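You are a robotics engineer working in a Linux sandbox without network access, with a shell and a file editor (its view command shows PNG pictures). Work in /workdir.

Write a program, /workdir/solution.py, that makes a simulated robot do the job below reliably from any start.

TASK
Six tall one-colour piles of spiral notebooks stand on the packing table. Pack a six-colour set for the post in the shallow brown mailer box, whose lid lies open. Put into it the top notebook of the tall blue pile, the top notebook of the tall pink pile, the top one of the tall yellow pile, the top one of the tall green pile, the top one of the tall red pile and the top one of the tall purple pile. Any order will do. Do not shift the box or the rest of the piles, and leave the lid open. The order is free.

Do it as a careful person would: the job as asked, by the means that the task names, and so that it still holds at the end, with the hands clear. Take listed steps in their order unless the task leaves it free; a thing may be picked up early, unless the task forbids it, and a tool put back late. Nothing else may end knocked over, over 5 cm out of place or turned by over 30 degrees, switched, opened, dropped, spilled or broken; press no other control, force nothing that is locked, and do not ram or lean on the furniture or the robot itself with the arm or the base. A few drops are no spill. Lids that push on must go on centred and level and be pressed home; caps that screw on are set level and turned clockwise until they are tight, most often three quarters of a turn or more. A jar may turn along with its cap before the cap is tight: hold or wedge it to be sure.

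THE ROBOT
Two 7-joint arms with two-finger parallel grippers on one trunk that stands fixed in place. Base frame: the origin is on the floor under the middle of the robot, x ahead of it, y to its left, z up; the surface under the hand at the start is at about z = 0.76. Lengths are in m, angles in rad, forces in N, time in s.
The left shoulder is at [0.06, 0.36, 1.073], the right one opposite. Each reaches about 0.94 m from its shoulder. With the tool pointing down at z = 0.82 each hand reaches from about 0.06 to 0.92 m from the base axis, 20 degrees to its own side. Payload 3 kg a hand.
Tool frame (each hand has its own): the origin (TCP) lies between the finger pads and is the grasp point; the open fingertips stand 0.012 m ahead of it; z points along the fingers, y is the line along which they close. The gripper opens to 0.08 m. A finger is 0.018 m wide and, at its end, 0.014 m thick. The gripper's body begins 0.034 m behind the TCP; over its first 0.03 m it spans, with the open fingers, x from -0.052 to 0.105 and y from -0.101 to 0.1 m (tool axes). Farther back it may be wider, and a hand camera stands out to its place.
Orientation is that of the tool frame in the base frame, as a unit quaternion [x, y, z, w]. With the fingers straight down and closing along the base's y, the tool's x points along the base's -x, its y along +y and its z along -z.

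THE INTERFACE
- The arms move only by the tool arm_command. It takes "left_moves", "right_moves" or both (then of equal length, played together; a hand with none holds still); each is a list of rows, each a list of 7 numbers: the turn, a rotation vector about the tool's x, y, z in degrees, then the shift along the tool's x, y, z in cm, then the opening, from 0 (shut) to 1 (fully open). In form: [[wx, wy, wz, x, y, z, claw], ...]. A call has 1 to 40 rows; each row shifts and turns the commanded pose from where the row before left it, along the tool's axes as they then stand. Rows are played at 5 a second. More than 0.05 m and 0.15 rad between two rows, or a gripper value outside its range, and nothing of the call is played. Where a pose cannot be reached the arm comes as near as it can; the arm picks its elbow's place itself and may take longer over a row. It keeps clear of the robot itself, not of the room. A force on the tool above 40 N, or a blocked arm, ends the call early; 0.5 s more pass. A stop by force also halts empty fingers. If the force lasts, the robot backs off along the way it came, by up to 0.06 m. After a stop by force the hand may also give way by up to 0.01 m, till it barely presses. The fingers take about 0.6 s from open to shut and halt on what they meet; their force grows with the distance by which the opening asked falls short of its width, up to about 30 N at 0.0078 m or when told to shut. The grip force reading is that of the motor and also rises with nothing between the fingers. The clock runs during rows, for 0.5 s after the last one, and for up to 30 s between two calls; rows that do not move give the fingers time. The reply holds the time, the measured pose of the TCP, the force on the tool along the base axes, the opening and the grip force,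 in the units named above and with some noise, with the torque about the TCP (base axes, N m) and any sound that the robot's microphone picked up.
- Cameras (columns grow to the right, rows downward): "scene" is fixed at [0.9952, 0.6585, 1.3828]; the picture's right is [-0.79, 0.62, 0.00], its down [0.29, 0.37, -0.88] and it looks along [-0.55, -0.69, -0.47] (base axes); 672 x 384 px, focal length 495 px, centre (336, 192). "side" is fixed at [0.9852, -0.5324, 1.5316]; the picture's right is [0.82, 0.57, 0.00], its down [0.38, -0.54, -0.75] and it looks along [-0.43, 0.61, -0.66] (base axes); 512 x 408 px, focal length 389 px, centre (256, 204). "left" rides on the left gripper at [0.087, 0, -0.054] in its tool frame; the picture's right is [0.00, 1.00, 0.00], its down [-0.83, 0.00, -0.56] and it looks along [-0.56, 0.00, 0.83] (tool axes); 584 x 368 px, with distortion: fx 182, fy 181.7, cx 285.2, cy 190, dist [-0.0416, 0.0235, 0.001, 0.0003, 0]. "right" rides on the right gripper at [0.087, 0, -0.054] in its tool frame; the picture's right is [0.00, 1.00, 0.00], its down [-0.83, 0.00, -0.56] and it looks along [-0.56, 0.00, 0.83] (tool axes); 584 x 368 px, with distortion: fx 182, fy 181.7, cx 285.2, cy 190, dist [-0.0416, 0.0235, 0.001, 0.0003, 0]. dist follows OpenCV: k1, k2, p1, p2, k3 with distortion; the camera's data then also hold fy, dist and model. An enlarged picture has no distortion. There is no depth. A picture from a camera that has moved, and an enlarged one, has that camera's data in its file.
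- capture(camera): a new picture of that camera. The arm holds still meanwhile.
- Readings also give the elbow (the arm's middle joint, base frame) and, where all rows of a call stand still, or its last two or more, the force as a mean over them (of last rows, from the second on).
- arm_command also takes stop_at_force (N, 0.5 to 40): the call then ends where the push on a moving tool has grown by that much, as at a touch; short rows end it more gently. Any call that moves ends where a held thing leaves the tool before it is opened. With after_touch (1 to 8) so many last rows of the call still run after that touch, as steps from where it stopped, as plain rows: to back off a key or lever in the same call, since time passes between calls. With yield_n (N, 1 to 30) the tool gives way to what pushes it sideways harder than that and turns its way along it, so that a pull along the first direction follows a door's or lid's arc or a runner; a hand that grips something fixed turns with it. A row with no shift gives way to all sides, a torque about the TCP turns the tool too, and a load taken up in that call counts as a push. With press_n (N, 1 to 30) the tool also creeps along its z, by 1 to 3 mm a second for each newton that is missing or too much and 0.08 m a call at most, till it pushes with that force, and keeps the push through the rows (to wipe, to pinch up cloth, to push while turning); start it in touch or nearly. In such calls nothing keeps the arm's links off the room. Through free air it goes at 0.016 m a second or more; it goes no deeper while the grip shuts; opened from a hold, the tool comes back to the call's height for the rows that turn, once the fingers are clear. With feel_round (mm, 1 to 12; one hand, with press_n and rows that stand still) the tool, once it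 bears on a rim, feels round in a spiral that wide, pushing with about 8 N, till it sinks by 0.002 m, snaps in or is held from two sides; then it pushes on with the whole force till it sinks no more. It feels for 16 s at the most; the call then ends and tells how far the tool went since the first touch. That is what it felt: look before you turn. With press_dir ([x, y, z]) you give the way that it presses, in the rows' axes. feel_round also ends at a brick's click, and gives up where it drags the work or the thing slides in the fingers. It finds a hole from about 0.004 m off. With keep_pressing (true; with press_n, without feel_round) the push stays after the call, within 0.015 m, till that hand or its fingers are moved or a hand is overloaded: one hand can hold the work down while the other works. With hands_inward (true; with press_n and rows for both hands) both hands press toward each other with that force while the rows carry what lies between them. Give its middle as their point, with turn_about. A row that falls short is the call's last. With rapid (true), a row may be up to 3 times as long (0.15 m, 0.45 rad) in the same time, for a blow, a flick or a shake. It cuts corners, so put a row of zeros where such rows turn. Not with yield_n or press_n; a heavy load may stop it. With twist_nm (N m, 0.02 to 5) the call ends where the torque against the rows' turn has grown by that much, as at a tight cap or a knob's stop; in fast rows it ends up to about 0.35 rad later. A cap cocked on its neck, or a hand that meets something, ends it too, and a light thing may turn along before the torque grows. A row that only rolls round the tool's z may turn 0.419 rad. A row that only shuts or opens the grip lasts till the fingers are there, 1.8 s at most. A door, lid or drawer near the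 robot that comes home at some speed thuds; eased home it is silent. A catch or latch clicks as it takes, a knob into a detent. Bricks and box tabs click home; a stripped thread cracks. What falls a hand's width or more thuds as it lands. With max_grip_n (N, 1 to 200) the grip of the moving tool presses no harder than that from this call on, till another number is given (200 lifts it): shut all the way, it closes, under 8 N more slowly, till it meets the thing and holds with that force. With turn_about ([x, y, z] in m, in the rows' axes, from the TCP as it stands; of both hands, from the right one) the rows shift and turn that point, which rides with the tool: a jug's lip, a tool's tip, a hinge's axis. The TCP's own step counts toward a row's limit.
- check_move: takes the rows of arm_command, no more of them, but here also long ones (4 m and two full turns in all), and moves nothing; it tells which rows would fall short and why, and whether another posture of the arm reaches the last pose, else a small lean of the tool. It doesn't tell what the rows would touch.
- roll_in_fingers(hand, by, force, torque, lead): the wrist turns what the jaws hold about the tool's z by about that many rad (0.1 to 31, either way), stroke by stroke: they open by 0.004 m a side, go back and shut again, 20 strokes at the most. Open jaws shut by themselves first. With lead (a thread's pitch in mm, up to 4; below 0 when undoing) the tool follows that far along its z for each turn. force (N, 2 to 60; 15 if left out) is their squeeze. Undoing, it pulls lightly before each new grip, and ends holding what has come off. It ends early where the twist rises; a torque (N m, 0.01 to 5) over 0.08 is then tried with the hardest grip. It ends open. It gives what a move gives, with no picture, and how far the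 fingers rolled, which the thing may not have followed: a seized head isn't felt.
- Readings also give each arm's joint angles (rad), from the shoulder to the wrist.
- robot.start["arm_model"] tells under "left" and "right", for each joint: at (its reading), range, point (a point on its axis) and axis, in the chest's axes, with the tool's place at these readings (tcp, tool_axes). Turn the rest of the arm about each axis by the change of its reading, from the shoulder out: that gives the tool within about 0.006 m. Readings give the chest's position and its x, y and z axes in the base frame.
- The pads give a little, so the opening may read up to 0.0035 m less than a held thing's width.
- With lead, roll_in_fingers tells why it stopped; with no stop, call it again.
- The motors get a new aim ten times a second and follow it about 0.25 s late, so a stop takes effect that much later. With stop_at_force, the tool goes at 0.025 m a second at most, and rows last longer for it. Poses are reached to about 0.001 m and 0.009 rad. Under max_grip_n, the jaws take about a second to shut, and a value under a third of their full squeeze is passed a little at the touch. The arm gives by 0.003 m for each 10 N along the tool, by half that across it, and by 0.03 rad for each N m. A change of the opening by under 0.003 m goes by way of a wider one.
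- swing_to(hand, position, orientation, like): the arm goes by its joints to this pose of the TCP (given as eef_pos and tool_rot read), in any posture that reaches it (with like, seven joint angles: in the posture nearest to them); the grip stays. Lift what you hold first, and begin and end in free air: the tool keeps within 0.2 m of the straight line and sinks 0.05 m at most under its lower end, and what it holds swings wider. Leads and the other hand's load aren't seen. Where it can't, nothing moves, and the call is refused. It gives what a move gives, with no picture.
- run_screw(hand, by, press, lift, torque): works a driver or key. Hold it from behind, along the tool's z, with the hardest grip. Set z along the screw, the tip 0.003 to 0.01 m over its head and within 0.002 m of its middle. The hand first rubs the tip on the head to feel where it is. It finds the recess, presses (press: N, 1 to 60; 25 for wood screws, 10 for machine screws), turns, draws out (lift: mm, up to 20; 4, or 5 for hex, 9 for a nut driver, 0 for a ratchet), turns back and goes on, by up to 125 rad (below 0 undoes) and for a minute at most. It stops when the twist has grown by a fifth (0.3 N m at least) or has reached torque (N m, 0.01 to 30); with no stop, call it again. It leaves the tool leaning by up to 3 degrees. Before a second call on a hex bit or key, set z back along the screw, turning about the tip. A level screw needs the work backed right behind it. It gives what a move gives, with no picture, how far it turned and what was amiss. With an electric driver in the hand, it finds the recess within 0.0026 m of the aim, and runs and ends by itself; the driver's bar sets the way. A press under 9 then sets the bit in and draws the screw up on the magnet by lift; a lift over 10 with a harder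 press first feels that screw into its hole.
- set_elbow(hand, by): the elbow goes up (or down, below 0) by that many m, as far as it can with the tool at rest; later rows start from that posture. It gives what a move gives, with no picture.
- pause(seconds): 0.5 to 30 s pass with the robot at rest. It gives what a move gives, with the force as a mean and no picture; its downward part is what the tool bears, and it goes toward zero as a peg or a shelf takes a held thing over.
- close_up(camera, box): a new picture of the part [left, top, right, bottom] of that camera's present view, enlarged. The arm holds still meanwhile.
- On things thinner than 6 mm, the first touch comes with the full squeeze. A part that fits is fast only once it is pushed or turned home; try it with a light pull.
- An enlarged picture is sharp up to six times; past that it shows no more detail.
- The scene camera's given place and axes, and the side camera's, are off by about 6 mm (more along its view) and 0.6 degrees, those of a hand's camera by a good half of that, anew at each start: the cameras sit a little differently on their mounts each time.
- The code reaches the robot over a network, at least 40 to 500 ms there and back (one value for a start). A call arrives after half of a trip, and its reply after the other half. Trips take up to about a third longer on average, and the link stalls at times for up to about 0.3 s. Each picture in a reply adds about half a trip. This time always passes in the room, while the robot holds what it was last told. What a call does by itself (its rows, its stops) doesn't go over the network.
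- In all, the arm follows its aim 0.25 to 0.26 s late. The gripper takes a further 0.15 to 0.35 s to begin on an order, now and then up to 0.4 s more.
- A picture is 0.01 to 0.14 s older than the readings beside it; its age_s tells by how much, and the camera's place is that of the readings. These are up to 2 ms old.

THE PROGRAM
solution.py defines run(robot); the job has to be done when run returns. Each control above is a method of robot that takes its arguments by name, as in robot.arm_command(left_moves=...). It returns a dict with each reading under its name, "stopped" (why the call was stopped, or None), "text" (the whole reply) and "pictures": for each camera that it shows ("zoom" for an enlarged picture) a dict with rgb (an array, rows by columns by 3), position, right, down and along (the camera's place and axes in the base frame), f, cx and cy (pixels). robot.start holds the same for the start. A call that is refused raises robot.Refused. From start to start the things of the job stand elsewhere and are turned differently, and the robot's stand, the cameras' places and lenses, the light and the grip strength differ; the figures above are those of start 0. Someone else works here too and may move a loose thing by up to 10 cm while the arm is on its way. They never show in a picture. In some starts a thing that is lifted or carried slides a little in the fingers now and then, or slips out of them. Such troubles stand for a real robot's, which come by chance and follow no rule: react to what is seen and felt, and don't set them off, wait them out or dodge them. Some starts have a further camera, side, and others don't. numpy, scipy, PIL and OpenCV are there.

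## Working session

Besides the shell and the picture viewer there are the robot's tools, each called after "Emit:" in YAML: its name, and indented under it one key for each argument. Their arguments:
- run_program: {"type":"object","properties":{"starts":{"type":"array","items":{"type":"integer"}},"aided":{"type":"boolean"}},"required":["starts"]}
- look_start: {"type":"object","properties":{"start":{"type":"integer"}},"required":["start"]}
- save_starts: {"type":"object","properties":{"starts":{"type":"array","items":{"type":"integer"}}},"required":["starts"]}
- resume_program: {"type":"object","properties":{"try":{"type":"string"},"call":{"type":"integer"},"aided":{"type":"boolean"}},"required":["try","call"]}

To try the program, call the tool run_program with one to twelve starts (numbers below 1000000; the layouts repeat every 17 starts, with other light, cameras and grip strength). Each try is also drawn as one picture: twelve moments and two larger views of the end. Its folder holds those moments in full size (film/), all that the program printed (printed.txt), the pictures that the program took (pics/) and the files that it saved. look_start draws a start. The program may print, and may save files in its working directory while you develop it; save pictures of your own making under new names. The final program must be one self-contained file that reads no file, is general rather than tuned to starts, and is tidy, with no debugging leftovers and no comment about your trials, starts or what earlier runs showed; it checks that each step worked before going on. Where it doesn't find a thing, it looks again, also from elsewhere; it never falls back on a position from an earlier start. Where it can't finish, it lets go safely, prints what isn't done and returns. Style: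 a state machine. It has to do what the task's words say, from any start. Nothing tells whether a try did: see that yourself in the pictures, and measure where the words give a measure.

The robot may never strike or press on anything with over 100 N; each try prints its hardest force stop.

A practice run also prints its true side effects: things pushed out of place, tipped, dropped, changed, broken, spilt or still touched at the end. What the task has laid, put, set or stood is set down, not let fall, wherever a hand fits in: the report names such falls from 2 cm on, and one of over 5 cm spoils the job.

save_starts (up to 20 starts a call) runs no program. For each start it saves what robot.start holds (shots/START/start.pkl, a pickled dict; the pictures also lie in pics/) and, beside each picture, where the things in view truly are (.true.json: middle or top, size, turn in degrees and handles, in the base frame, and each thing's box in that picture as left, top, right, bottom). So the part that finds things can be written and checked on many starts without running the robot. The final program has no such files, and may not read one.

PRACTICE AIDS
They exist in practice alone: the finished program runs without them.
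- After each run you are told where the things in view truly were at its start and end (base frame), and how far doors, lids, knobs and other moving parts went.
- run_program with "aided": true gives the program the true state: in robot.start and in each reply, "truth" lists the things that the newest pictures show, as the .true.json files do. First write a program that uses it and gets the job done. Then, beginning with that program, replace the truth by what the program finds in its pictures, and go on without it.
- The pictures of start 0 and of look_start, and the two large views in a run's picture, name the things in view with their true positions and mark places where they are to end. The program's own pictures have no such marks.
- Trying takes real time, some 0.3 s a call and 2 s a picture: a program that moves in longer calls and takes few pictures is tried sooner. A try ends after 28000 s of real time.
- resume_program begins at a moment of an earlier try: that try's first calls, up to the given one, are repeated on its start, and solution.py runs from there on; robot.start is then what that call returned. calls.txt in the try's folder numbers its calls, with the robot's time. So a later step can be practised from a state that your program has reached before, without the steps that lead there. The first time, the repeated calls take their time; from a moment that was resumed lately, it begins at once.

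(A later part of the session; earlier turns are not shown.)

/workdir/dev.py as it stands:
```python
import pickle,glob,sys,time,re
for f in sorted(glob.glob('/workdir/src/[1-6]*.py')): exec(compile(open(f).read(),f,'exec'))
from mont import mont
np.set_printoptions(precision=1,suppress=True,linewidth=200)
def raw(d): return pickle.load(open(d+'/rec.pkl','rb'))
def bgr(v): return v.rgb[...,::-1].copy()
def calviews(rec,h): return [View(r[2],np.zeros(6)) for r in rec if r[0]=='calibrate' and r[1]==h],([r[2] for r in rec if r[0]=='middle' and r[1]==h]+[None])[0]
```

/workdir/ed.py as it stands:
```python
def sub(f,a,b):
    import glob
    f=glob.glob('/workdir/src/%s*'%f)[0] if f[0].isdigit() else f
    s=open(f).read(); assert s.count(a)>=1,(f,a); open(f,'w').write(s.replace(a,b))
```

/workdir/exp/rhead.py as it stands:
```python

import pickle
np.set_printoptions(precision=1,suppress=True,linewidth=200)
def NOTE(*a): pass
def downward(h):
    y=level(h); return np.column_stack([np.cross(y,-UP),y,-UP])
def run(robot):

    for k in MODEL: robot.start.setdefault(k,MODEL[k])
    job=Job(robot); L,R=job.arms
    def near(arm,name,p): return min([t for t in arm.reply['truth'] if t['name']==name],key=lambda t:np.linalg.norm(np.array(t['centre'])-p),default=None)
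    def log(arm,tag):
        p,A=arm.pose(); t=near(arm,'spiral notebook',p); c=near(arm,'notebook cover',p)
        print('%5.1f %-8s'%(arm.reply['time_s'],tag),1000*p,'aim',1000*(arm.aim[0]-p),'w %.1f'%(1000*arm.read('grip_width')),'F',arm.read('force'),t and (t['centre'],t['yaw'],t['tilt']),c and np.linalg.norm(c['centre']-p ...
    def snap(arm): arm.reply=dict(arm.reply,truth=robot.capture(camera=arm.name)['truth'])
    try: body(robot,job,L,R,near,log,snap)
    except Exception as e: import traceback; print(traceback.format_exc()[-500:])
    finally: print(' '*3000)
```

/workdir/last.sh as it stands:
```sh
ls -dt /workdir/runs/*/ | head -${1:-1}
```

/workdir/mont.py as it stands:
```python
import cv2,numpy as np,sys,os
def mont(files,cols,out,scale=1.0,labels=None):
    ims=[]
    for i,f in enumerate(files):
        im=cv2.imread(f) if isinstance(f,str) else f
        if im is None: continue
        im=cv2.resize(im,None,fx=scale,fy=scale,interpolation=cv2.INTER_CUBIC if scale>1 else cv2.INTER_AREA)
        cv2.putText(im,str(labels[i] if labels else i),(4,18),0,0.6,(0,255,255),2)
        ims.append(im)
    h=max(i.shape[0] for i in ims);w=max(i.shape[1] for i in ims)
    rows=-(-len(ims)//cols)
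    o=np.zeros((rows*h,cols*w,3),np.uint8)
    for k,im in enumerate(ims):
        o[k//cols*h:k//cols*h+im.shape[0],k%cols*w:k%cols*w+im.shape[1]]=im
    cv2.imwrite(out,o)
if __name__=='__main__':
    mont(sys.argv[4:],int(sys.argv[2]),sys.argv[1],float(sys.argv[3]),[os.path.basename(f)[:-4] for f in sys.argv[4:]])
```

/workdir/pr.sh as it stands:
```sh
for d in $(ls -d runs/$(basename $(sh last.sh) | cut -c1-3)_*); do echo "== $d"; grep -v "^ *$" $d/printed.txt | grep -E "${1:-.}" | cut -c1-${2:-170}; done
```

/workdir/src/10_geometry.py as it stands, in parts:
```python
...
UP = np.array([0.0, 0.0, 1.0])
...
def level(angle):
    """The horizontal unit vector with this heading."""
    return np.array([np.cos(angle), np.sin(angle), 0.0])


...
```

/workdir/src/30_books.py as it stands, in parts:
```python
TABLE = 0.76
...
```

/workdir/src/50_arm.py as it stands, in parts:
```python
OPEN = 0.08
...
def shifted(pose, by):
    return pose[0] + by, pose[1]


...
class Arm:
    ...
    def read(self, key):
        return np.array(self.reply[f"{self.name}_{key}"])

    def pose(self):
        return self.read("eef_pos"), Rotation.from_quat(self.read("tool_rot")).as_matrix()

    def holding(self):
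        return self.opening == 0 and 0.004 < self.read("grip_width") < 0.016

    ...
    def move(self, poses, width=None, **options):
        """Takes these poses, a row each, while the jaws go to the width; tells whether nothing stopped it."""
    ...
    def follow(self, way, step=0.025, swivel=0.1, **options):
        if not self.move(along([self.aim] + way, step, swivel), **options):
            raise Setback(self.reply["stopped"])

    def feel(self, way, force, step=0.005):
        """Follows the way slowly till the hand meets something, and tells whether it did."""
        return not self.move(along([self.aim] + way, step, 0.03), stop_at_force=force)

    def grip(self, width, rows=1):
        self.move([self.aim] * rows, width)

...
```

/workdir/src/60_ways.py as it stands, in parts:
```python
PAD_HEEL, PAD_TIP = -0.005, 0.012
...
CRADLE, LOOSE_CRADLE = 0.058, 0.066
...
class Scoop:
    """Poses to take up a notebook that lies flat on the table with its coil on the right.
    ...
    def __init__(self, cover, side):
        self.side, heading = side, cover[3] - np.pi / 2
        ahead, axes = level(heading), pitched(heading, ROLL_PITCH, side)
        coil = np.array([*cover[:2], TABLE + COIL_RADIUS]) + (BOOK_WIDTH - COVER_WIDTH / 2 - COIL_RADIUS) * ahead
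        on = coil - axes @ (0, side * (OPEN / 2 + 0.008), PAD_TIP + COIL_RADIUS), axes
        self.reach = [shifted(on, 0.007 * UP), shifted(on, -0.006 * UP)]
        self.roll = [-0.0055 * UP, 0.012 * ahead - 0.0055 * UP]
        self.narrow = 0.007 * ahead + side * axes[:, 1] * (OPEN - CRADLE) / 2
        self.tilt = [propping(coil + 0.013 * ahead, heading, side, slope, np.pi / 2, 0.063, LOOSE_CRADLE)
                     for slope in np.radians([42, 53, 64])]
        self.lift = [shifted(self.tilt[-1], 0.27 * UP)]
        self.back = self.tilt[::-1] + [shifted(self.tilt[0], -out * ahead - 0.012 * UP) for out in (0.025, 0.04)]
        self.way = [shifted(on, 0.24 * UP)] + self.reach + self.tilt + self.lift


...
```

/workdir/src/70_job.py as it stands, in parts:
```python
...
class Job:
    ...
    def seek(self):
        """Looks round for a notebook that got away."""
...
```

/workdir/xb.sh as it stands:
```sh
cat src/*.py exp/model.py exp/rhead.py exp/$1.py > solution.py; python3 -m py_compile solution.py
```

```bash
cd /workdir && cat > cond.py <<'EOF'
import sys,glob,os,re,subprocess
last=sorted(glob.glob('runs/*'))[-1].split('/')[1][:3] if len(sys.argv)<3 else sys.argv[2]
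N=int(sys.argv[1]) if len(sys.argv)>1 else 6
for d in sorted(glob.glob('runs/%s_*'%last)):
    print('==',d); n=0
    for l in open(d+'/printed.txt'):
        l=re.sub(' +',' ',l.rstrip())
        if not l.strip() or 'practice drop' in l: continue
        if l.startswith('####'): n=0; print(re.sub(r'(\.\d\d)\d+',r'\1',l)); continue
        if ' verify ' in l or l.startswith(('All six','Not in')): print(l[:60]); continue
        if not l.startswith('#') or re.search('stray close|rescue',l):
            n+=1
            if n<=N: print(l[:130])
EOF
python3 cond.py 4 | sed -n '/start3/,$p'; grep -n -i "40 N\|above" runs/025_start11/calls.txt | head -3 | cut -c1-250; grep -n "stop" runs/025_start11/calls.txt | head -3 | cut -c1-250
```

```text
== runs/025_start3
#### drop purple lift 0.22 [0.81, 0.41, 1.04]
refind_box: stopped (left hand): the held thing left the tool; the commanded pose is now the measured one
# 178 stray close [533. -27. 775.] ang [68.9 -1.7 -0.3] score 0.71 true ([0.53, -0.028, 0.769], -22.0, 179)
#### drop red lift 0.15 [0.79, 0.28, 1.01]
# 267 verify red 1.0 0.953000009059906
#### drop green swing 0.97 [0.56, 0.03, 1.07]
# 327 stray close [513. 10. 788.] ang [29.6 8.8 -6.9] score 0.67 true ([0.51, 0.012, 0.786], -59.0, 171)
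#### drop blue swing 0.48 [0.62, -0.1, 1.15]
# 389 stray close [ 703. -183. 767.] ang [-41.6 0.3 1.2] score 0.74 true ([0.705, -0.178, 0.765], -132.0, 1)
# 389 rescue [-0.165, -0.045, 0.0] 1
rescue: no hand fits in where the notebook lies
# 416 stray close [ 702. -183. 767.] ang [-41.6 -0.8 1. ] score 0.74 true ([0.705, -0.178, 0.765], -132.0, 1)
#### drop pink swing 0.07 [0.69, -0.07, 1.09]
# 668 stray close [704. -72. 801.] ang [-29.2 32.2 1.4] score 0.86 true ([0.7, -0.072, 0.797], 61.0, 32)
# 668 rescue [0.051, -0.032, 0.0] 0
rescue: no hand fits in where the notebook lies
# 696 stray close [704. -71. 800.] ang [-29. 32. 1.4] score 0.84 true ([0.7, -0.072, 0.797], 61.0, 32)
#### drop yellow down 0.47 [0.55, -0.02, 1.03]
# 939 stray close [584. 5. 825.] ang [ -6.8 -15.1 9.1] score 0.79 true ([0.586, 0.009, 0.82], -95.0, 18)
# 939 rescue [-0.054, -0.025, 0.0] 0
rescue: no hand fits in where the notebook lies
# 967 stray close [584. 3. 824.] ang [ -7.3 -14.6 10.5] score 0.78 true ([0.586, 0.009, 0.82], -95.0, 18)
Not in the box: blue, pink, yellow
```

View /workdir/runs/025_start11/film.png

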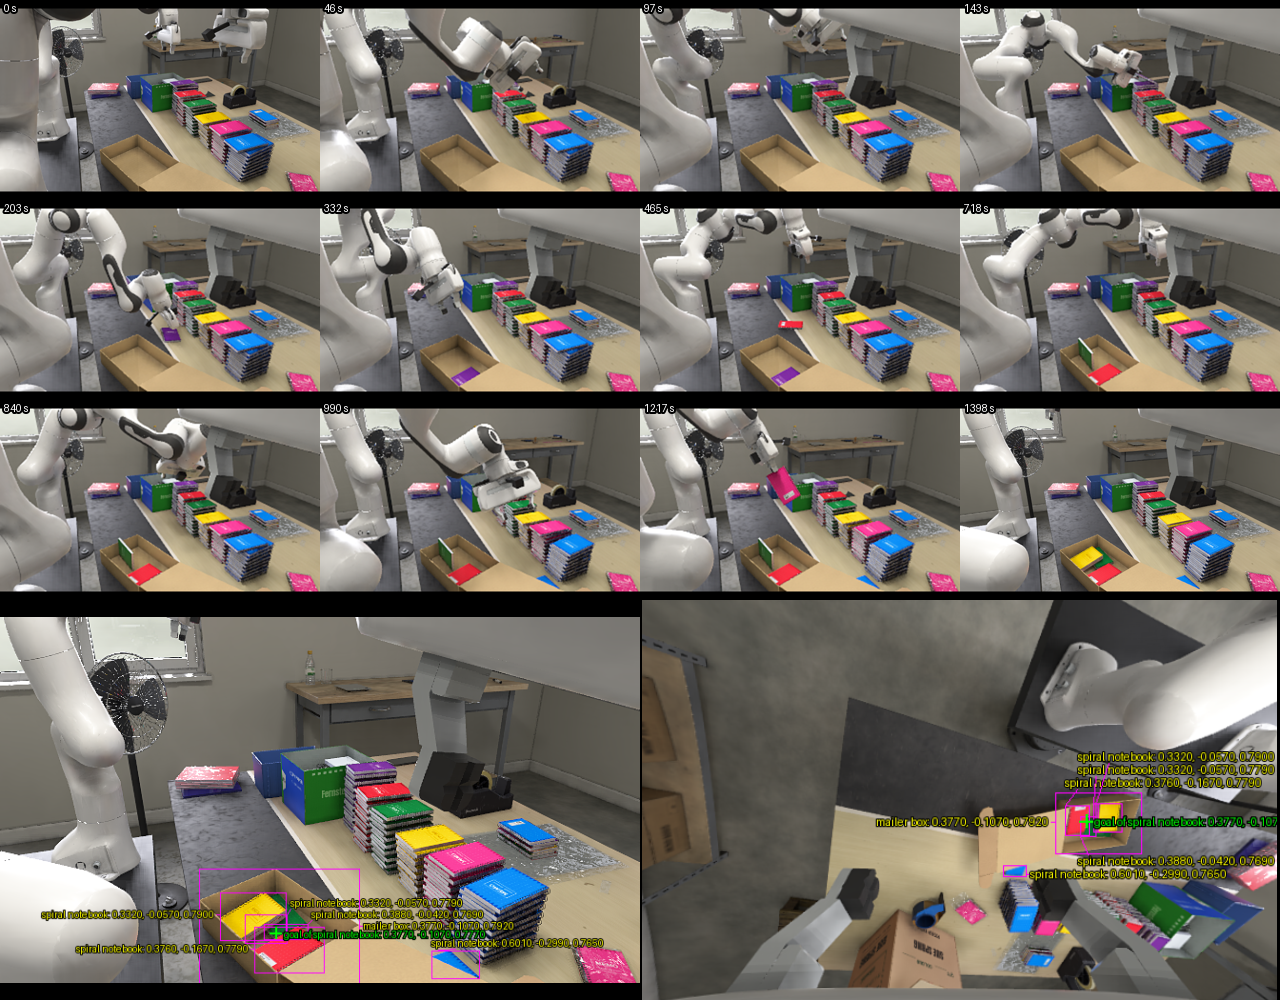

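```bash
cd /workdir && python3 - <<'EOF'
import glob,re
for d in sorted(glob.glob('runs/0*')):
    t=open(d+'/printed.txt').read(); o=[]; b0=None
    for m in re.finditer(r'hand (shut|touch) w ([\d.]+) tilt +(\d+) b +([-\d.]+)',t):
        if m[1]=='shut': b0=float(m[4])
        elif b0 is not None: o.append('%+.1f/%s'%(float(m[4])-b0,m[3]))
    if o: print(d[5:],' '.join(o))
EOF
sed -n 38,46p runs/010_start14/calls.txt | cut -c1-200; grep -v '^#' runs/025_start11/printed.txt | sort | uniq -c | cut -c1-160; grep -c . runs/025_start11/calls.txt; sed -n 100,103p runs/025_start11/calls.txt | cut -c1-250
```

```text
010_start8 -0.5/57 -0.8/57 -0.7/57 -0.2/57 -0.7/57 +0.6/58
011_start10 +0.4/57 -0.4/57 -0.2/57 -0.1/57 +0.1/57 -0.7/57
011_start11 +0.5/57 +0.0/57 -0.1/57 -0.1/57 +0.4/57 -0.5/57
011_start9 -0.6/57 -0.4/57 -3.1/57 +0.0/57 +0.0/57 +0.1/57
016_start12 -0.4/57 -3.0/57 -0.3/57 +0.8/57 -0.1/57 +0.0/57
016_start13 +0.0/57 +0.1/57 +0.2/57 -0.3/57 -0.5/57 -4.1/57
016_start15 +0.9/57 -0.6/57 +0.9/57 -0.4/57 -0.1/57 -0.1/57
016_start16 -1.3/57 -0.6/57 -0.2/57 -0.4/57 -0.2/57 -0.1/57
016_start17 +0.0/57 +0.0/57 -0.6/57 +0.1/57 -0.2/57
016_start18 +0.0/57 -0.1/57 -0.5/57 -0.2/57 -0.3/57 +1.0/57
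016_start19 -0.6/57 +0.0/57 -0.4/57 -0.7/57 -0.7/57 -1.0/57
016_start20 -0.2/57 +0.0/57 -1.1/57 -0.2/57 -1.2/57 -0.2/57
016_start21 -0.4/57 -0.6/57 -0.4/57 -1.1/57 +0.2/57 +0.6/57
016_start22 +0.0/57 +0.4/57 -0.6/57 -0.1/57 -0.2/57 +0.4/57
024_start14 -0.3/57 -0.4/57 -0.1/57 -0.3/57 +0.3/57 +0.0/57
024_start17 +0.0/57 +0.3/57 +0.1/57 -1.4/57 -0.1/57 +0.3/57
025_start11 +7.7/57 +7.2/123 -22.4/58 -13.7/58
025_start3 -21.6/59
38 81.5 s arm_command
39 87.0 s swing_to
40 87.2 s capture
41 89.9 s swing_to
42 90.1 s capture
43 94.3 s swing_to
44 94.5 s capture
      1                                                                                                                                                         
      1 Not in the box: blue, green
      1 carry: practice drop
      8 examine: the notebook was not found
      4 pinch: practice drop
      1 rescue: no hand fits in where the notebook lies
      9 rescue: there is no room to take the notebook up
      1 stand: practice drop
      1 stand: the notebook met something on its way into the box
      1 unhook: the notebook was left where it lay
727
100 214.9 s arm_command
101 215.9 s arm_command
102 219.1 s swing_to
103 220.4 s pause
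```

```bash
cd /workdir && awk '$2>398 && $2<452' runs/025_start11/calls.txt | tr '\n' ';' ; python3 - <<'EOF'
exec(open('dev.py').read())
rec=raw('runs/025_start11'); S=[r for r in rec if r[0] in('seek','examine')]
print(len(S))
ims=[cv2.resize(S[k][2]['rgb'][...,::-1],(440,277)) for k in (6,7,10,24,25,26)]
cv2.imwrite('v/seek.png',np.vstack([np.hstack(ims[:3]),np.hstack(ims[3:])]))
EOF
```

```text
179 398.1 s swing_to;180 399.3 s pause;181 399.6 s close_up;182 404.4 s swing_to;183 413.1 s arm_command;184 415.3 s arm_command;185 418.0 s arm_command;186 421.1 s arm_command;187 422.6 s arm_command;188 424.2 s arm_command;189 427.8 s arm_command;190 430.2 s arm_command;191 431.5 s arm_command;192 435.7 s arm_command;193 439.7 s arm_command;194 440.6 s arm_command;195 449.4 s arm_command;196 451.6 s arm_command;135
```

View /workdir/v/seek.png

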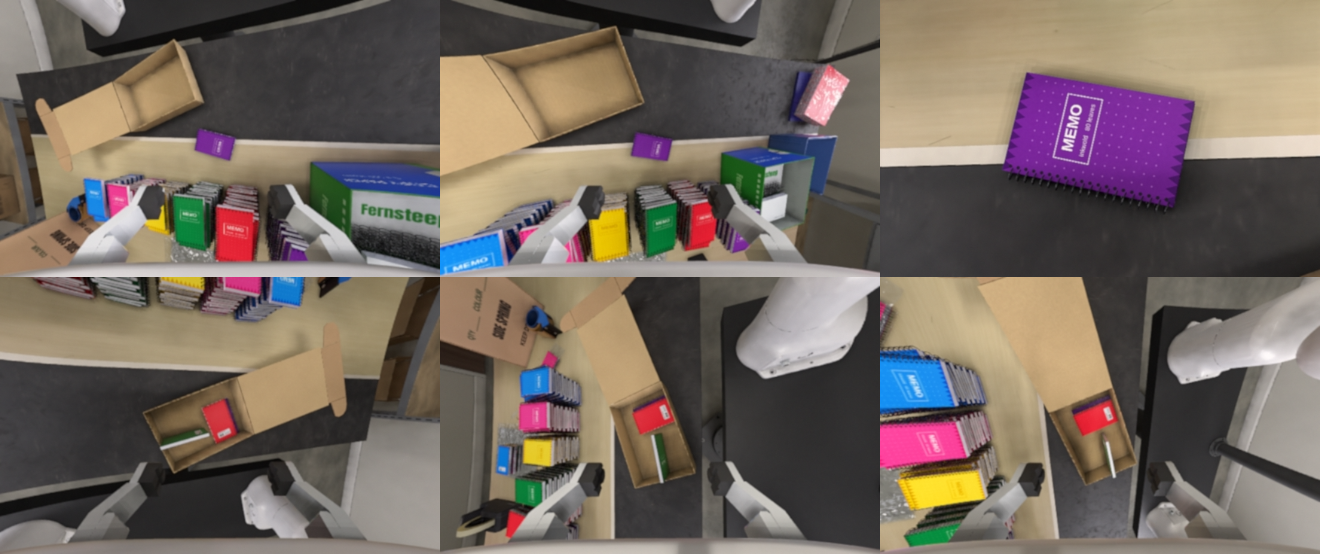

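```bash
cd /workdir && cat > exp/s1.py <<'EOF'
def body(robot,job,L,R,near,log,snap):
    arm=L; cover=np.array([0.534,0.229,0.771,np.radians(-22.6),0,0])
    sc=min([Scoop(cover,s) for s in (1,-1)],key=lambda s:np.linalg.norm(s.way[0][1]-arm.aim[1])); print(sc.side,1000*(sc.way[0][0]-arm.aim[0]))
    u=level(cover[3]-np.pi/2); side=sc.side
    def lg(tag):
        snap(arm); p,M=arm.pose(); t=near(arm,'spiral notebook',p); c=near(arm,'notebook cover',p); w=arm.read('grip_width'); k=np.array(c['pivot'])
        print(' %-7s w %4.1f coil %5.1f z %4.1f A %5.1f depth %5.1f tilt %d yaw %s'%(tag,1000*w,1000*(k-cover[:3])@u,1000*(k[2]-TABLE),1000*((p-k)@M[:,1]*-side-w/2),1000*((k-p)@M[:,2]-PAD_TIP),180-t['tilt'],t['yaw']),arm.read('force'),'tip2 %.1f'%(1000*((p+M[:,2]*PAD_TIP-side*M[:,1]*w/2)[2]-TABLE)),(arm.reply['stopped'] or '')[20:60])
    arm.feel(sc.reach[:1],3); lg('near'); arm.feel(sc.reach[1:],3,0.001); lg('touch')
    arm.follow([shifted(arm.aim, by) for by in sc.roll], 0.0015); lg('rolled')
    arm.move([shifted(arm.aim, sc.narrow * k / 6) for k in range(1, 7)], CRADLE); lg('narrow')
    arm.grip(LOOSE_CRADLE); lg('loose')
    for p in sc.tilt: arm.follow([p],0.004,0.04); lg('tilt')
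    arm.grip(0.016,6); lg('16'); arm.grip(0); lg('shut')
    if not arm.holding(): arm.grip(OPEN,8); lg('open'); arm.feel(sc.back,5); lg('back')
EOF
sh xb.sh s1
```

```text
(no output)
```

Emit:
resume_program:
  try: "025_start11"
  call: 182
  aided: true

```text
start 11: the program ran to its end; ended at 448 s after 25 calls; force stops 0; side effects: red notebook was dropped, not set down; spiral notebook was let fall 26 cm into its place; picture: runs/026_start11/film.png
truly, at the start (base frame, m): spiral notebook middle [0.75, 0.302, 0.94], turned 90.0 degrees; mailer box middle [0.377, -0.105, 0.792], turned 110.0 degrees; spiral notebook middle [0.719, 0.172, 0.924], turned 90.0 degrees; spiral notebook middle [0.714, 0.062, 0.916], turned 90.0 degrees; spiral notebook middle [0.715, -0.275, 0.906], turned 90.0 degrees; spiral notebook middle [0.72, -0.172, 0.906], turned 90.0 degrees; spiral notebook middle [0.715, -0.058, 0.896], turned 90.0 degrees; notebook cover middle [0.719, 0.176, 0.928], turned to -0.0 degrees (shut 0.0, open 185.0); notebook cover middle [0.744, 0.174, 0.917], turned to -0.0 degrees (shut 0.0, open 185.0); notebook cover middle [0.75, 0.307, 0.944], turned to -0.0 degrees (shut 0.0, open 185.0); spiral notebook middle [0.743, 0.169, 0.913], turned 86.0 degrees; notebook cover middle [0.744, 0.181, 0.909], turned to -0.0 degrees (shut 0.0, open 185.0); spiral notebook middle [0.744, 0.186, 0.905], turned -94.0 degrees; notebook cover middle [0.714, 0.067, 0.919], turned to -0.0 degrees (shut 0.0, open 185.0); stiff spiral notebook middle [0.743, 0.17, 0.896], turned 88.0 degrees; notebook cover middle [0.772, 0.309, 0.935], turned to -0.0 degrees (shut 0.0, open 185.0)
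truly, at the end (base frame, m): spiral notebook middle [0.379, -0.18, 0.769], turned 111.0 degrees; mailer box middle [0.377, -0.108, 0.792], turned 111.0 degrees; spiral notebook middle [0.527, 0.204, 0.765], turned 67.0 degrees; spiral notebook middle [0.714, 0.062, 0.916], turned 90.0 degrees; spiral notebook middle [0.715, -0.275, 0.906], turned 90.0 degrees; spiral notebook middle [0.72, -0.172, 0.906], turned 90.0 degrees; spiral notebook middle [0.715, -0.058, 0.896], turned 90.0 degrees; notebook cover middle [0.528, 0.209, 0.761], turned to -0.0 degrees (shut 0.0, open 185.0); stiff spiral notebook middle [0.743, 0.185, 0.8], turned -90.0 degrees; stiff spiral notebook middle [0.742, 0.186, 0.765], turned -90.0 degrees; stiff spiral notebook middle [0.744, 0.186, 0.783], turned -91.0 degrees; stiff spiral notebook middle [0.741, 0.169, 0.808], turned 91.0 degrees; stiff spiral notebook middle [0.746, 0.184, 0.818], turned -90.0 degrees; stiff spiral notebook middle [0.742, 0.169, 0.774], turned 90.0 degrees; stiff spiral notebook middle [0.744, 0.184, 0.835], turned -90.0 degrees; stiff spiral notebook middle [0.744, 0.169, 0.791], turned 92.0 degrees
truly, parts that move: notebook cover turns from 0 (shut) to 185 (open) degrees: -0 at the start, -0 to -0 on the way, -0 at the end; notebook cover turns from 0 (shut) to 185 (open) degrees: -0 at the start, -0 to -0 on the way, -0 at the end; notebook cover turns from 0 (shut) to 185 (open) degrees: -0 at the start, -0 to -0 on the way, -0 at the end; notebook cover turns from 0 (shut) to 185 (open) degrees: -0 at the start, -0 to -0 on the way, -0 at the end; notebook cover turns from 0 (shut) to 185 (open) degrees: -0 at the start, -0 to -0 on the way, -0 at the end; notebook cover turns from 0 (shut) to 185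 (open) degrees: -0 at the start, -0 to -0 on the way, -0 at the end; notebook cover turns from 0 (shut) to 185 (open) degrees: -0 at the start, -0 to 55.4 on the way, -0 at the end; notebook cover turns from 0 (shut) to 185 (open) degrees: -0 at the start, -0 to -0 on the way, -0 at the end
```

```bash
cd /workdir && sh pr.sh . 170
```

```text
== runs/026_start11
1 [ 0.3 -0.7 -0. ]
 near    w 80.0 coil  36.4 z  6.0 A   7.9 depth  14.6 tilt 1 yaw 67.0 [-0.7 -0.4  0.7] tip2 41.6 
 touch   w 80.0 coil  36.4 z  6.0 A   5.5 depth   6.8 tilt 1 yaw 67.0 [ 0.8 -0.1 -0.1] tip2 33.5 ft hand): the force on the tool changed 
 rolled  w 79.8 coil  43.1 z  6.0 A  -1.0 depth   6.2 tilt 54 yaw 67.0 [-0.6  1.4  7.5] tip2 30.7 
 narrow  w 62.5 coil  60.7 z  6.0 A  10.7 depth   7.4 tilt 29 yaw 67.0 [ 2.5  6.4 19.9] tip2 30.4 
 loose   w 66.4 coil  60.7 z  6.0 A   8.7 depth   9.7 tilt 1 yaw 67.0 [ 0.3 -0.4 -0.2] tip2 32.8 
 tilt    w 66.4 coil  60.7 z  6.0 A -11.3 depth  27.4 tilt 1 yaw 67.0 [-0.3  0.   0.5] tip2 33.2 
 tilt    w 66.4 coil  60.7 z  6.0 A -21.0 depth  34.5 tilt 1 yaw 67.0 [-0.3 -0.6  0.1] tip2 40.3 
 tilt    w 66.4 coil  60.7 z  6.0 A -30.4 depth  40.2 tilt 1 yaw 67.0 [-0.7 -0.1 -0.1] tip2 46.0 
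 16      w 16.1 coil  60.7 z  6.0 A  -5.3 depth  40.1 tilt 1 yaw 67.0 [ 0.1 -0.5 -0.1] tip2 46.0 
 shut    w  0.0 coil  60.7 z  6.0 A   2.8 depth  40.1 tilt 1 yaw 67.0 [ 0.4 -0.3  0.8] tip2 46.1 
 open    w 80.1 coil  60.7 z  6.0 A -37.3 depth  40.1 tilt 1 yaw 67.0 [ 0.  -0.5  0.1] tip2 45.8 
 back    w 80.1 coil  60.7 z  6.0 A  21.2 depth  13.9 tilt 1 yaw 67.0 [-0.1 -0.3  0.1] tip2 19.2 
```

```bash
cd /workdir && python3 - <<'EOF'
from ed import sub
sub('60',"(OPEN / 2 + 0.008), PAD_TIP","(OPEN / 2 + 0.01), PAD_TIP")
EOF
cat > exp/s1.py <<'EOF'
def body(robot,job,L,R,near,log,snap):
  arm=L; side=1
  for err,extra in ((0.0045,0.004),(0.0025,0.004),(0,0.004),(-0.002,0.004),(-0.004,0.004),(0.0065,0.004),(0.0045,0.0),(0,0.0)):
    snap(arm); t=near(arm,'spiral notebook',arm.aim[0]*[1,1,0]+TABLE*UP); yaw=np.radians(t['yaw'])
    cover=np.array([*(t['centre']+(0.0047-err)*level(yaw)),yaw-np.pi/2,0,0]); sc=Scoop(cover,side)
    u=level(cover[3]-np.pi/2); out=['%.1f %.0f:'%(1000*err,1000*extra)]
    def lg(tag):
        p,M=arm.pose(); t=near(arm,'spiral notebook',p); c=near(arm,'notebook cover',p); w=arm.read('grip_width'); k=np.array(c['pivot'])
        out.append('%s A%.0f t%d F%.0f%s|'%(tag,1000*((p-k)@M[:,1]*-side-w/2),180-t['tilt'],arm.read('force')[2],'!' if arm.reply['stopped'] else ''))
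    arm.follow([shifted(sc.reach[0],0.02*UP),sc.reach[0]],0.01); snap(arm); arm.feel(sc.reach[1:],3,0.001); lg('T')
    arm.follow([shifted(arm.aim, by) for by in sc.roll], 0.0015); lg('R')
    for k,w in enumerate(np.linspace(OPEN,CRADLE,7)[1:]):
        arm.move([shifted(arm.aim, (sc.narrow+(extra-0.007)*u) / 6)], w)
        if k%2: lg('w%.0f'%(1000*arm.read('grip_width')))
    arm.grip(LOOSE_CRADLE); lg('L')
    arm.follow(sc.tilt,0.004,0.04); lg('U')
    arm.grip(0.016,6); arm.grip(0); lg('S w%.1f'%(1000*arm.read('grip_width')))
    arm.grip(LOOSE_CRADLE,8); lg('O'); arm.feel(sc.back,5); lg('B'); print(*out); arm.follow([shifted(arm.aim,0.03*UP)]); arm.grip(OPEN)
EOF
sh xb.sh s1
```

```text
(no output)
```

Emit:
resume_program:
  try: "025_start11"
  call: 182
  aided: true

```text
start 11: the program ran to its end; ended at 450 s after 23 calls; force stops 0; side effects: red notebook is still touched; purple notebook was dropped, not set down; red notebook was dropped, not set down; picture: runs/027_start11/film.png
truly, at the start (base frame, m): spiral notebook middle [0.75, 0.302, 0.94], turned 90.0 degrees; mailer box middle [0.377, -0.105, 0.792], turned 110.0 degrees; spiral notebook middle [0.719, 0.172, 0.924], turned 90.0 degrees; spiral notebook middle [0.714, 0.062, 0.916], turned 90.0 degrees; spiral notebook middle [0.715, -0.275, 0.906], turned 90.0 degrees; spiral notebook middle [0.72, -0.172, 0.906], turned 90.0 degrees; spiral notebook middle [0.715, -0.058, 0.896], turned 90.0 degrees; notebook cover middle [0.719, 0.176, 0.928], turned to -0.0 degrees (shut 0.0, open 185.0); notebook cover middle [0.744, 0.174, 0.917], turned to -0.0 degrees (shut 0.0, open 185.0); notebook cover middle [0.75, 0.307, 0.944], turned to -0.0 degrees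 (shut 0.0, open 185.0); spiral notebook middle [0.743, 0.169, 0.913], turned 86.0 degrees; notebook cover middle [0.744, 0.181, 0.909], turned to -0.0 degrees (shut 0.0, open 185.0); spiral notebook middle [0.744, 0.186, 0.905], turned -94.0 degrees; notebook cover middle [0.714, 0.067, 0.919], turned to -0.0 degrees (shut 0.0, open 185.0); stiff spiral notebook middle [0.743, 0.17, 0.896], turned 88.0 degrees; notebook cover middle [0.772, 0.309, 0.935], turned to -0.0 degrees (shut 0.0, open 185.0)
truly, at the end (base frame, m): spiral notebook middle [0.379, -0.18, 0.769], turned 111.0 degrees; mailer box middle [0.377, -0.108, 0.792], turned 111.0 degrees; spiral notebook middle [0.512, 0.178, 0.801], turned 62.0 degrees; spiral notebook middle [0.714, 0.062, 0.916], turned 90.0 degrees; spiral notebook middle [0.715, -0.275, 0.906], turned 90.0 degrees; spiral notebook middle [0.72, -0.172, 0.906], turned 90.0 degrees; spiral notebook middle [0.715, -0.058, 0.896], turned 90.0 degrees; notebook cover middle [0.529, 0.209, 0.761], turned to 85.3 degrees (shut 0.0, open 185.0); stiff spiral notebook middle [0.741, 0.169, 0.808], turned 91.0 degrees; stiff spiral notebook middle [0.742, 0.169, 0.826], turned 87.0 degrees; stiff spiral notebook middle [0.743, 0.185, 0.8], turned -90.0 degrees; stiff spiral notebook middle [0.744, 0.184, 0.835], turned -90.0 degrees; stiff spiral notebook middle [0.746, 0.184, 0.818], turned -90.0 degrees; stiff spiral notebook middle [0.744, 0.169, 0.791], turned 92.0 degrees; stiff spiral notebook middle [0.742, 0.169, 0.774], turned 90.0 degrees; stiff spiral notebook middle [0.744, 0.186, 0.783], turned -91.0 degrees
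truly, parts that move: notebook cover turns from 0 (shut) to 185 (open) degrees: -0 at the start, -0 to -0 on the way, -0 at the end; notebook cover turns from 0 (shut) to 185 (open) degrees: -0 at the start, -0 to -0 on the way, -0 at the end; notebook cover turns from 0 (shut) to 185 (open) degrees: -0 at the start, -0 to -0 on the way, -0 at the end; notebook cover turns from 0 (shut) to 185 (open) degrees: -0 at the start, -0 to -0 on the way, -0 at the end; notebook cover turns from 0 (shut) to 185 (open) degrees: -0 at the start, -0 to -0 on the way, -0 at the end; notebook cover turns from 0 (shut) to 185 (open) degrees: -0 at the start, -0 to -0 on the way, -0 at the end; notebook cover turns from 0 (shut) to 185 (open) degrees: -0 at the start, -0 to -0 on the way, -0 at the end; notebook cover turns from 0 (shut) to 185 (open) degrees: -0 at the start, -0 to -0 on the way, -0 at the end
```

```bash
cd /workdir && sh pr.sh . 230
```

```text
== runs/027_start11
4.5 4: T A7 t1 F1!| R A1 t54 F8| w73 A-4 t35 F-0| w69 A-7 t38 F-0| w61 A-6 t42 F1| L A-9 t40 F0| U A-41 t70 F0| S w7.8 A-5 t90 F-0| O A-33 t90 F-0| B A-19 t90 F0!|
reach[1:],3,0.001); lg('T')
                                                                                                            ~~^^^^^
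  File "solution.py", line 1248, in lg
    p,M=arm.pose(); t=near(arm,'spiral notebook',p); c=near(arm,'notebook cover',p); w=arm.read('grip_width'); k=np.array(c['pivot'])
                                                                                                                          ~^^^^^^^^^
TypeError: 'NoneType' object is not subscriptable
```

```bash
cd /workdir && python3 - <<'EOF'
from ed import sub
f='exp/s1.py'
sub(f,"""    arm.follow(sc.tilt,0.004,0.04); lg('U')
    arm.grip(0.016,6); arm.grip(0); lg('S w%.1f'%(1000*arm.read('grip_width')))
    arm.grip(LOOSE_CRADLE,8); lg('O'); arm.feel(sc.back,5); lg('B'); print(*out)""","""    arm.follow(sc.tilt[:1],0.004,0.04); lg('U')
    arm.grip(OPEN); arm.feel(sc.back[-2:],5); lg('B'); print(*out)""")
sub(f,"((0.0045,0.004),(0.0025,0.004),(0,0.004),(-0.002,0.004),(-0.004,0.004),(0.0065,0.004),(0.0045,0.0),(0,0.0))","((0.0065,0.005),(0.0045,0.005),(0.0025,0.005),(0,0.005),(-0.002,0.005),(-0.004,0.005),(0.008,0.005))")
sub('60',"0.012 * ahead - 0.0055 * UP]","0.009 * ahead - 0.0055 * UP]")
EOF
sh xb.sh s1
```

```text
(no output)
```

Emit:
resume_program:
  try: "025_start11"
  call: 182
  aided: true

```text
start 11: the program ran to its end; ended at 594 s after 119 calls; force stops 2, the hardest at 40 N; side effects: purple notebook was dropped, not set down; red notebook was dropped, not set down; picture: runs/028_start11/film.png
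truly, at the start (base frame, m): spiral notebook middle [0.75, 0.302, 0.94], turned 90.0 degrees; mailer box middle [0.377, -0.105, 0.792], turned 110.0 degrees; spiral notebook middle [0.719, 0.172, 0.924], turned 90.0 degrees; spiral notebook middle [0.714, 0.062, 0.916], turned 90.0 degrees; spiral notebook middle [0.715, -0.275, 0.906], turned 90.0 degrees; spiral notebook middle [0.72, -0.172, 0.906], turned 90.0 degrees; spiral notebook middle [0.715, -0.058, 0.896], turned 90.0 degrees; notebook cover middle [0.719, 0.176, 0.928], turned to -0.0 degrees (shut 0.0, open 185.0); notebook cover middle [0.744, 0.174, 0.917], turned to -0.0 degrees (shut 0.0, open 185.0); notebook cover middle [0.75, 0.307, 0.944], turned to -0.0 degrees (shut 0.0, open 185.0); spiral notebook middle [0.743, 0.169, 0.913], turned 86.0 degrees; notebook cover middle [0.744, 0.181, 0.909], turned to -0.0 degrees (shut 0.0, open 185.0); spiral notebook middle [0.744, 0.186, 0.905], turned -94.0 degrees; notebook cover middle [0.714, 0.067, 0.919], turned to -0.0 degrees (shut 0.0, open 185.0); stiff spiral notebook middle [0.743, 0.17, 0.896], turned 88.0 degrees; notebook cover middle [0.772, 0.309, 0.935], turned to -0.0 degrees (shut 0.0, open 185.0)
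truly, at the end (base frame, m): spiral notebook middle [0.379, -0.18, 0.769], turned 111.0 degrees; mailer box middle [0.377, -0.108, 0.792], turned 111.0 degrees; spiral notebook middle [0.515, 0.171, 0.765], turned 67.0 degrees; spiral notebook middle [0.714, 0.062, 0.916], turned 90.0 degrees; spiral notebook middle [0.715, -0.275, 0.906], turned 90.0 degrees; spiral notebook middle [0.72, -0.172, 0.906], turned 90.0 degrees; spiral notebook middle [0.715, -0.058, 0.896], turned 90.0 degrees; notebook cover middle [0.517, 0.175, 0.761], turned to -0.0 degrees (shut 0.0, open 185.0); stiff spiral notebook middle [0.741, 0.169, 0.808], turned 91.0 degrees; stiff spiral notebook middle [0.742, 0.169, 0.826], turned 87.0 degrees; stiff spiral notebook middle [0.743, 0.185, 0.8], turned -90.0 degrees; stiff spiral notebook middle [0.744, 0.184, 0.835], turned -90.0 degrees; stiff spiral notebook middle [0.746, 0.184, 0.818], turned -90.0 degrees; stiff spiral notebook middle [0.744, 0.184, 0.852], turned -92.0 degrees; stiff spiral notebook middle [0.744, 0.186, 0.783], turned -91.0 degrees; stiff spiral notebook middle [0.744, 0.169, 0.791], turned 92.0 degrees
truly, parts that move: notebook cover turns from 0 (shut) to 185 (open) degrees: -0 at the start, -0 to -0 on the way, -0 at the end; notebook cover turns from 0 (shut) to 185 (open) degrees: -0 at the start, -0 to -0 on the way, -0 at the end; notebook cover turns from 0 (shut) to 185 (open) degrees: -0 at the start, -0 to -0 on the way, -0 at the end; notebook cover turns from 0 (shut) to 185 (open) degrees: -0 at the start, -0 to -0 on the way, -0 at the end; notebook cover turns from 0 (shut) to 185 (open) degrees: -0 at the start, -0 to -0 on the way, -0 at the end; notebook cover turns from 0 (shut) to 185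 (open) degrees: -0 at the start, -0 to -0 on the way, -0 at the end; notebook cover turns from 0 (shut) to 185 (open) degrees: -0 at the start, -0 to -0 on the way, -0 at the end; notebook cover turns from 0 (shut) to 185 (open) degrees: -0 at the start, -0 to -0 on the way, -0 at the end
```

```bash
cd /workdir && sh pr.sh . 230
```

```text
== runs/028_start11
6.5 5: T A3 t1 F1!| R A-1 t39 F9| w73 A-2 t1 F-0| w66 A-4 t1 F0| w58 A-4 t1 F-1| L A-8 t1 F-1| U A-33 t1 F0| B A-0 t1 F0|
4.5 5: T A7 t1 F-1!| R A2 t45 F11| w72 A-1 t54 F11| w65 A-6 t38 F0| w56 A-4 t45 F5| L A-8 t40 F-0| U A-21 t46 F-0| B A9 t1 F1|
2.5 5: T A9 t1 F0!| R A3 t38 F12| w73 A1 t52 F10| w65 A-3 t54 F7| w61 A-6 t41 F-1| L A-9 t40 F0| U A-25 t50 F-1| B A2 t1 F0|
0.0 5: T A10 t1 F-1!| R A4 t35 F9| w72 A2 t42 F7| w65 A-0 t55 F4| w58 A-5 t44 F-1| L A-9 t41 F-1| U A-23 t49 F-0| B A4 t1 F-0|
-2.0 5: T A12 t1 F0!| R A6 t30 F10| w72 A3 t37 F8| w65 A2 t42 F7| w58 A1 t55 F8| L A-6 t38 F-1| U A-19 t45 F-1| B A10 t1 F-0|
-4.0 5: T A15 t1 F0!| R A9 t27 F10| w73 A7 t30 F10| w66 A6 t33 F9| w61 A11 t33 F13| L A5 t1 F1| U A-20 t1 F-1| B A12 t1 F0|
8.0 5: T A2 t1 F-0!| R A-5 t20 F2| w78 A-3 t20 F11| w67 A6 t29 F15| w61 A14 t1 F0!| L A12 t1 F-1| U A-16 t1 F0| B A17 t1 F0|
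```

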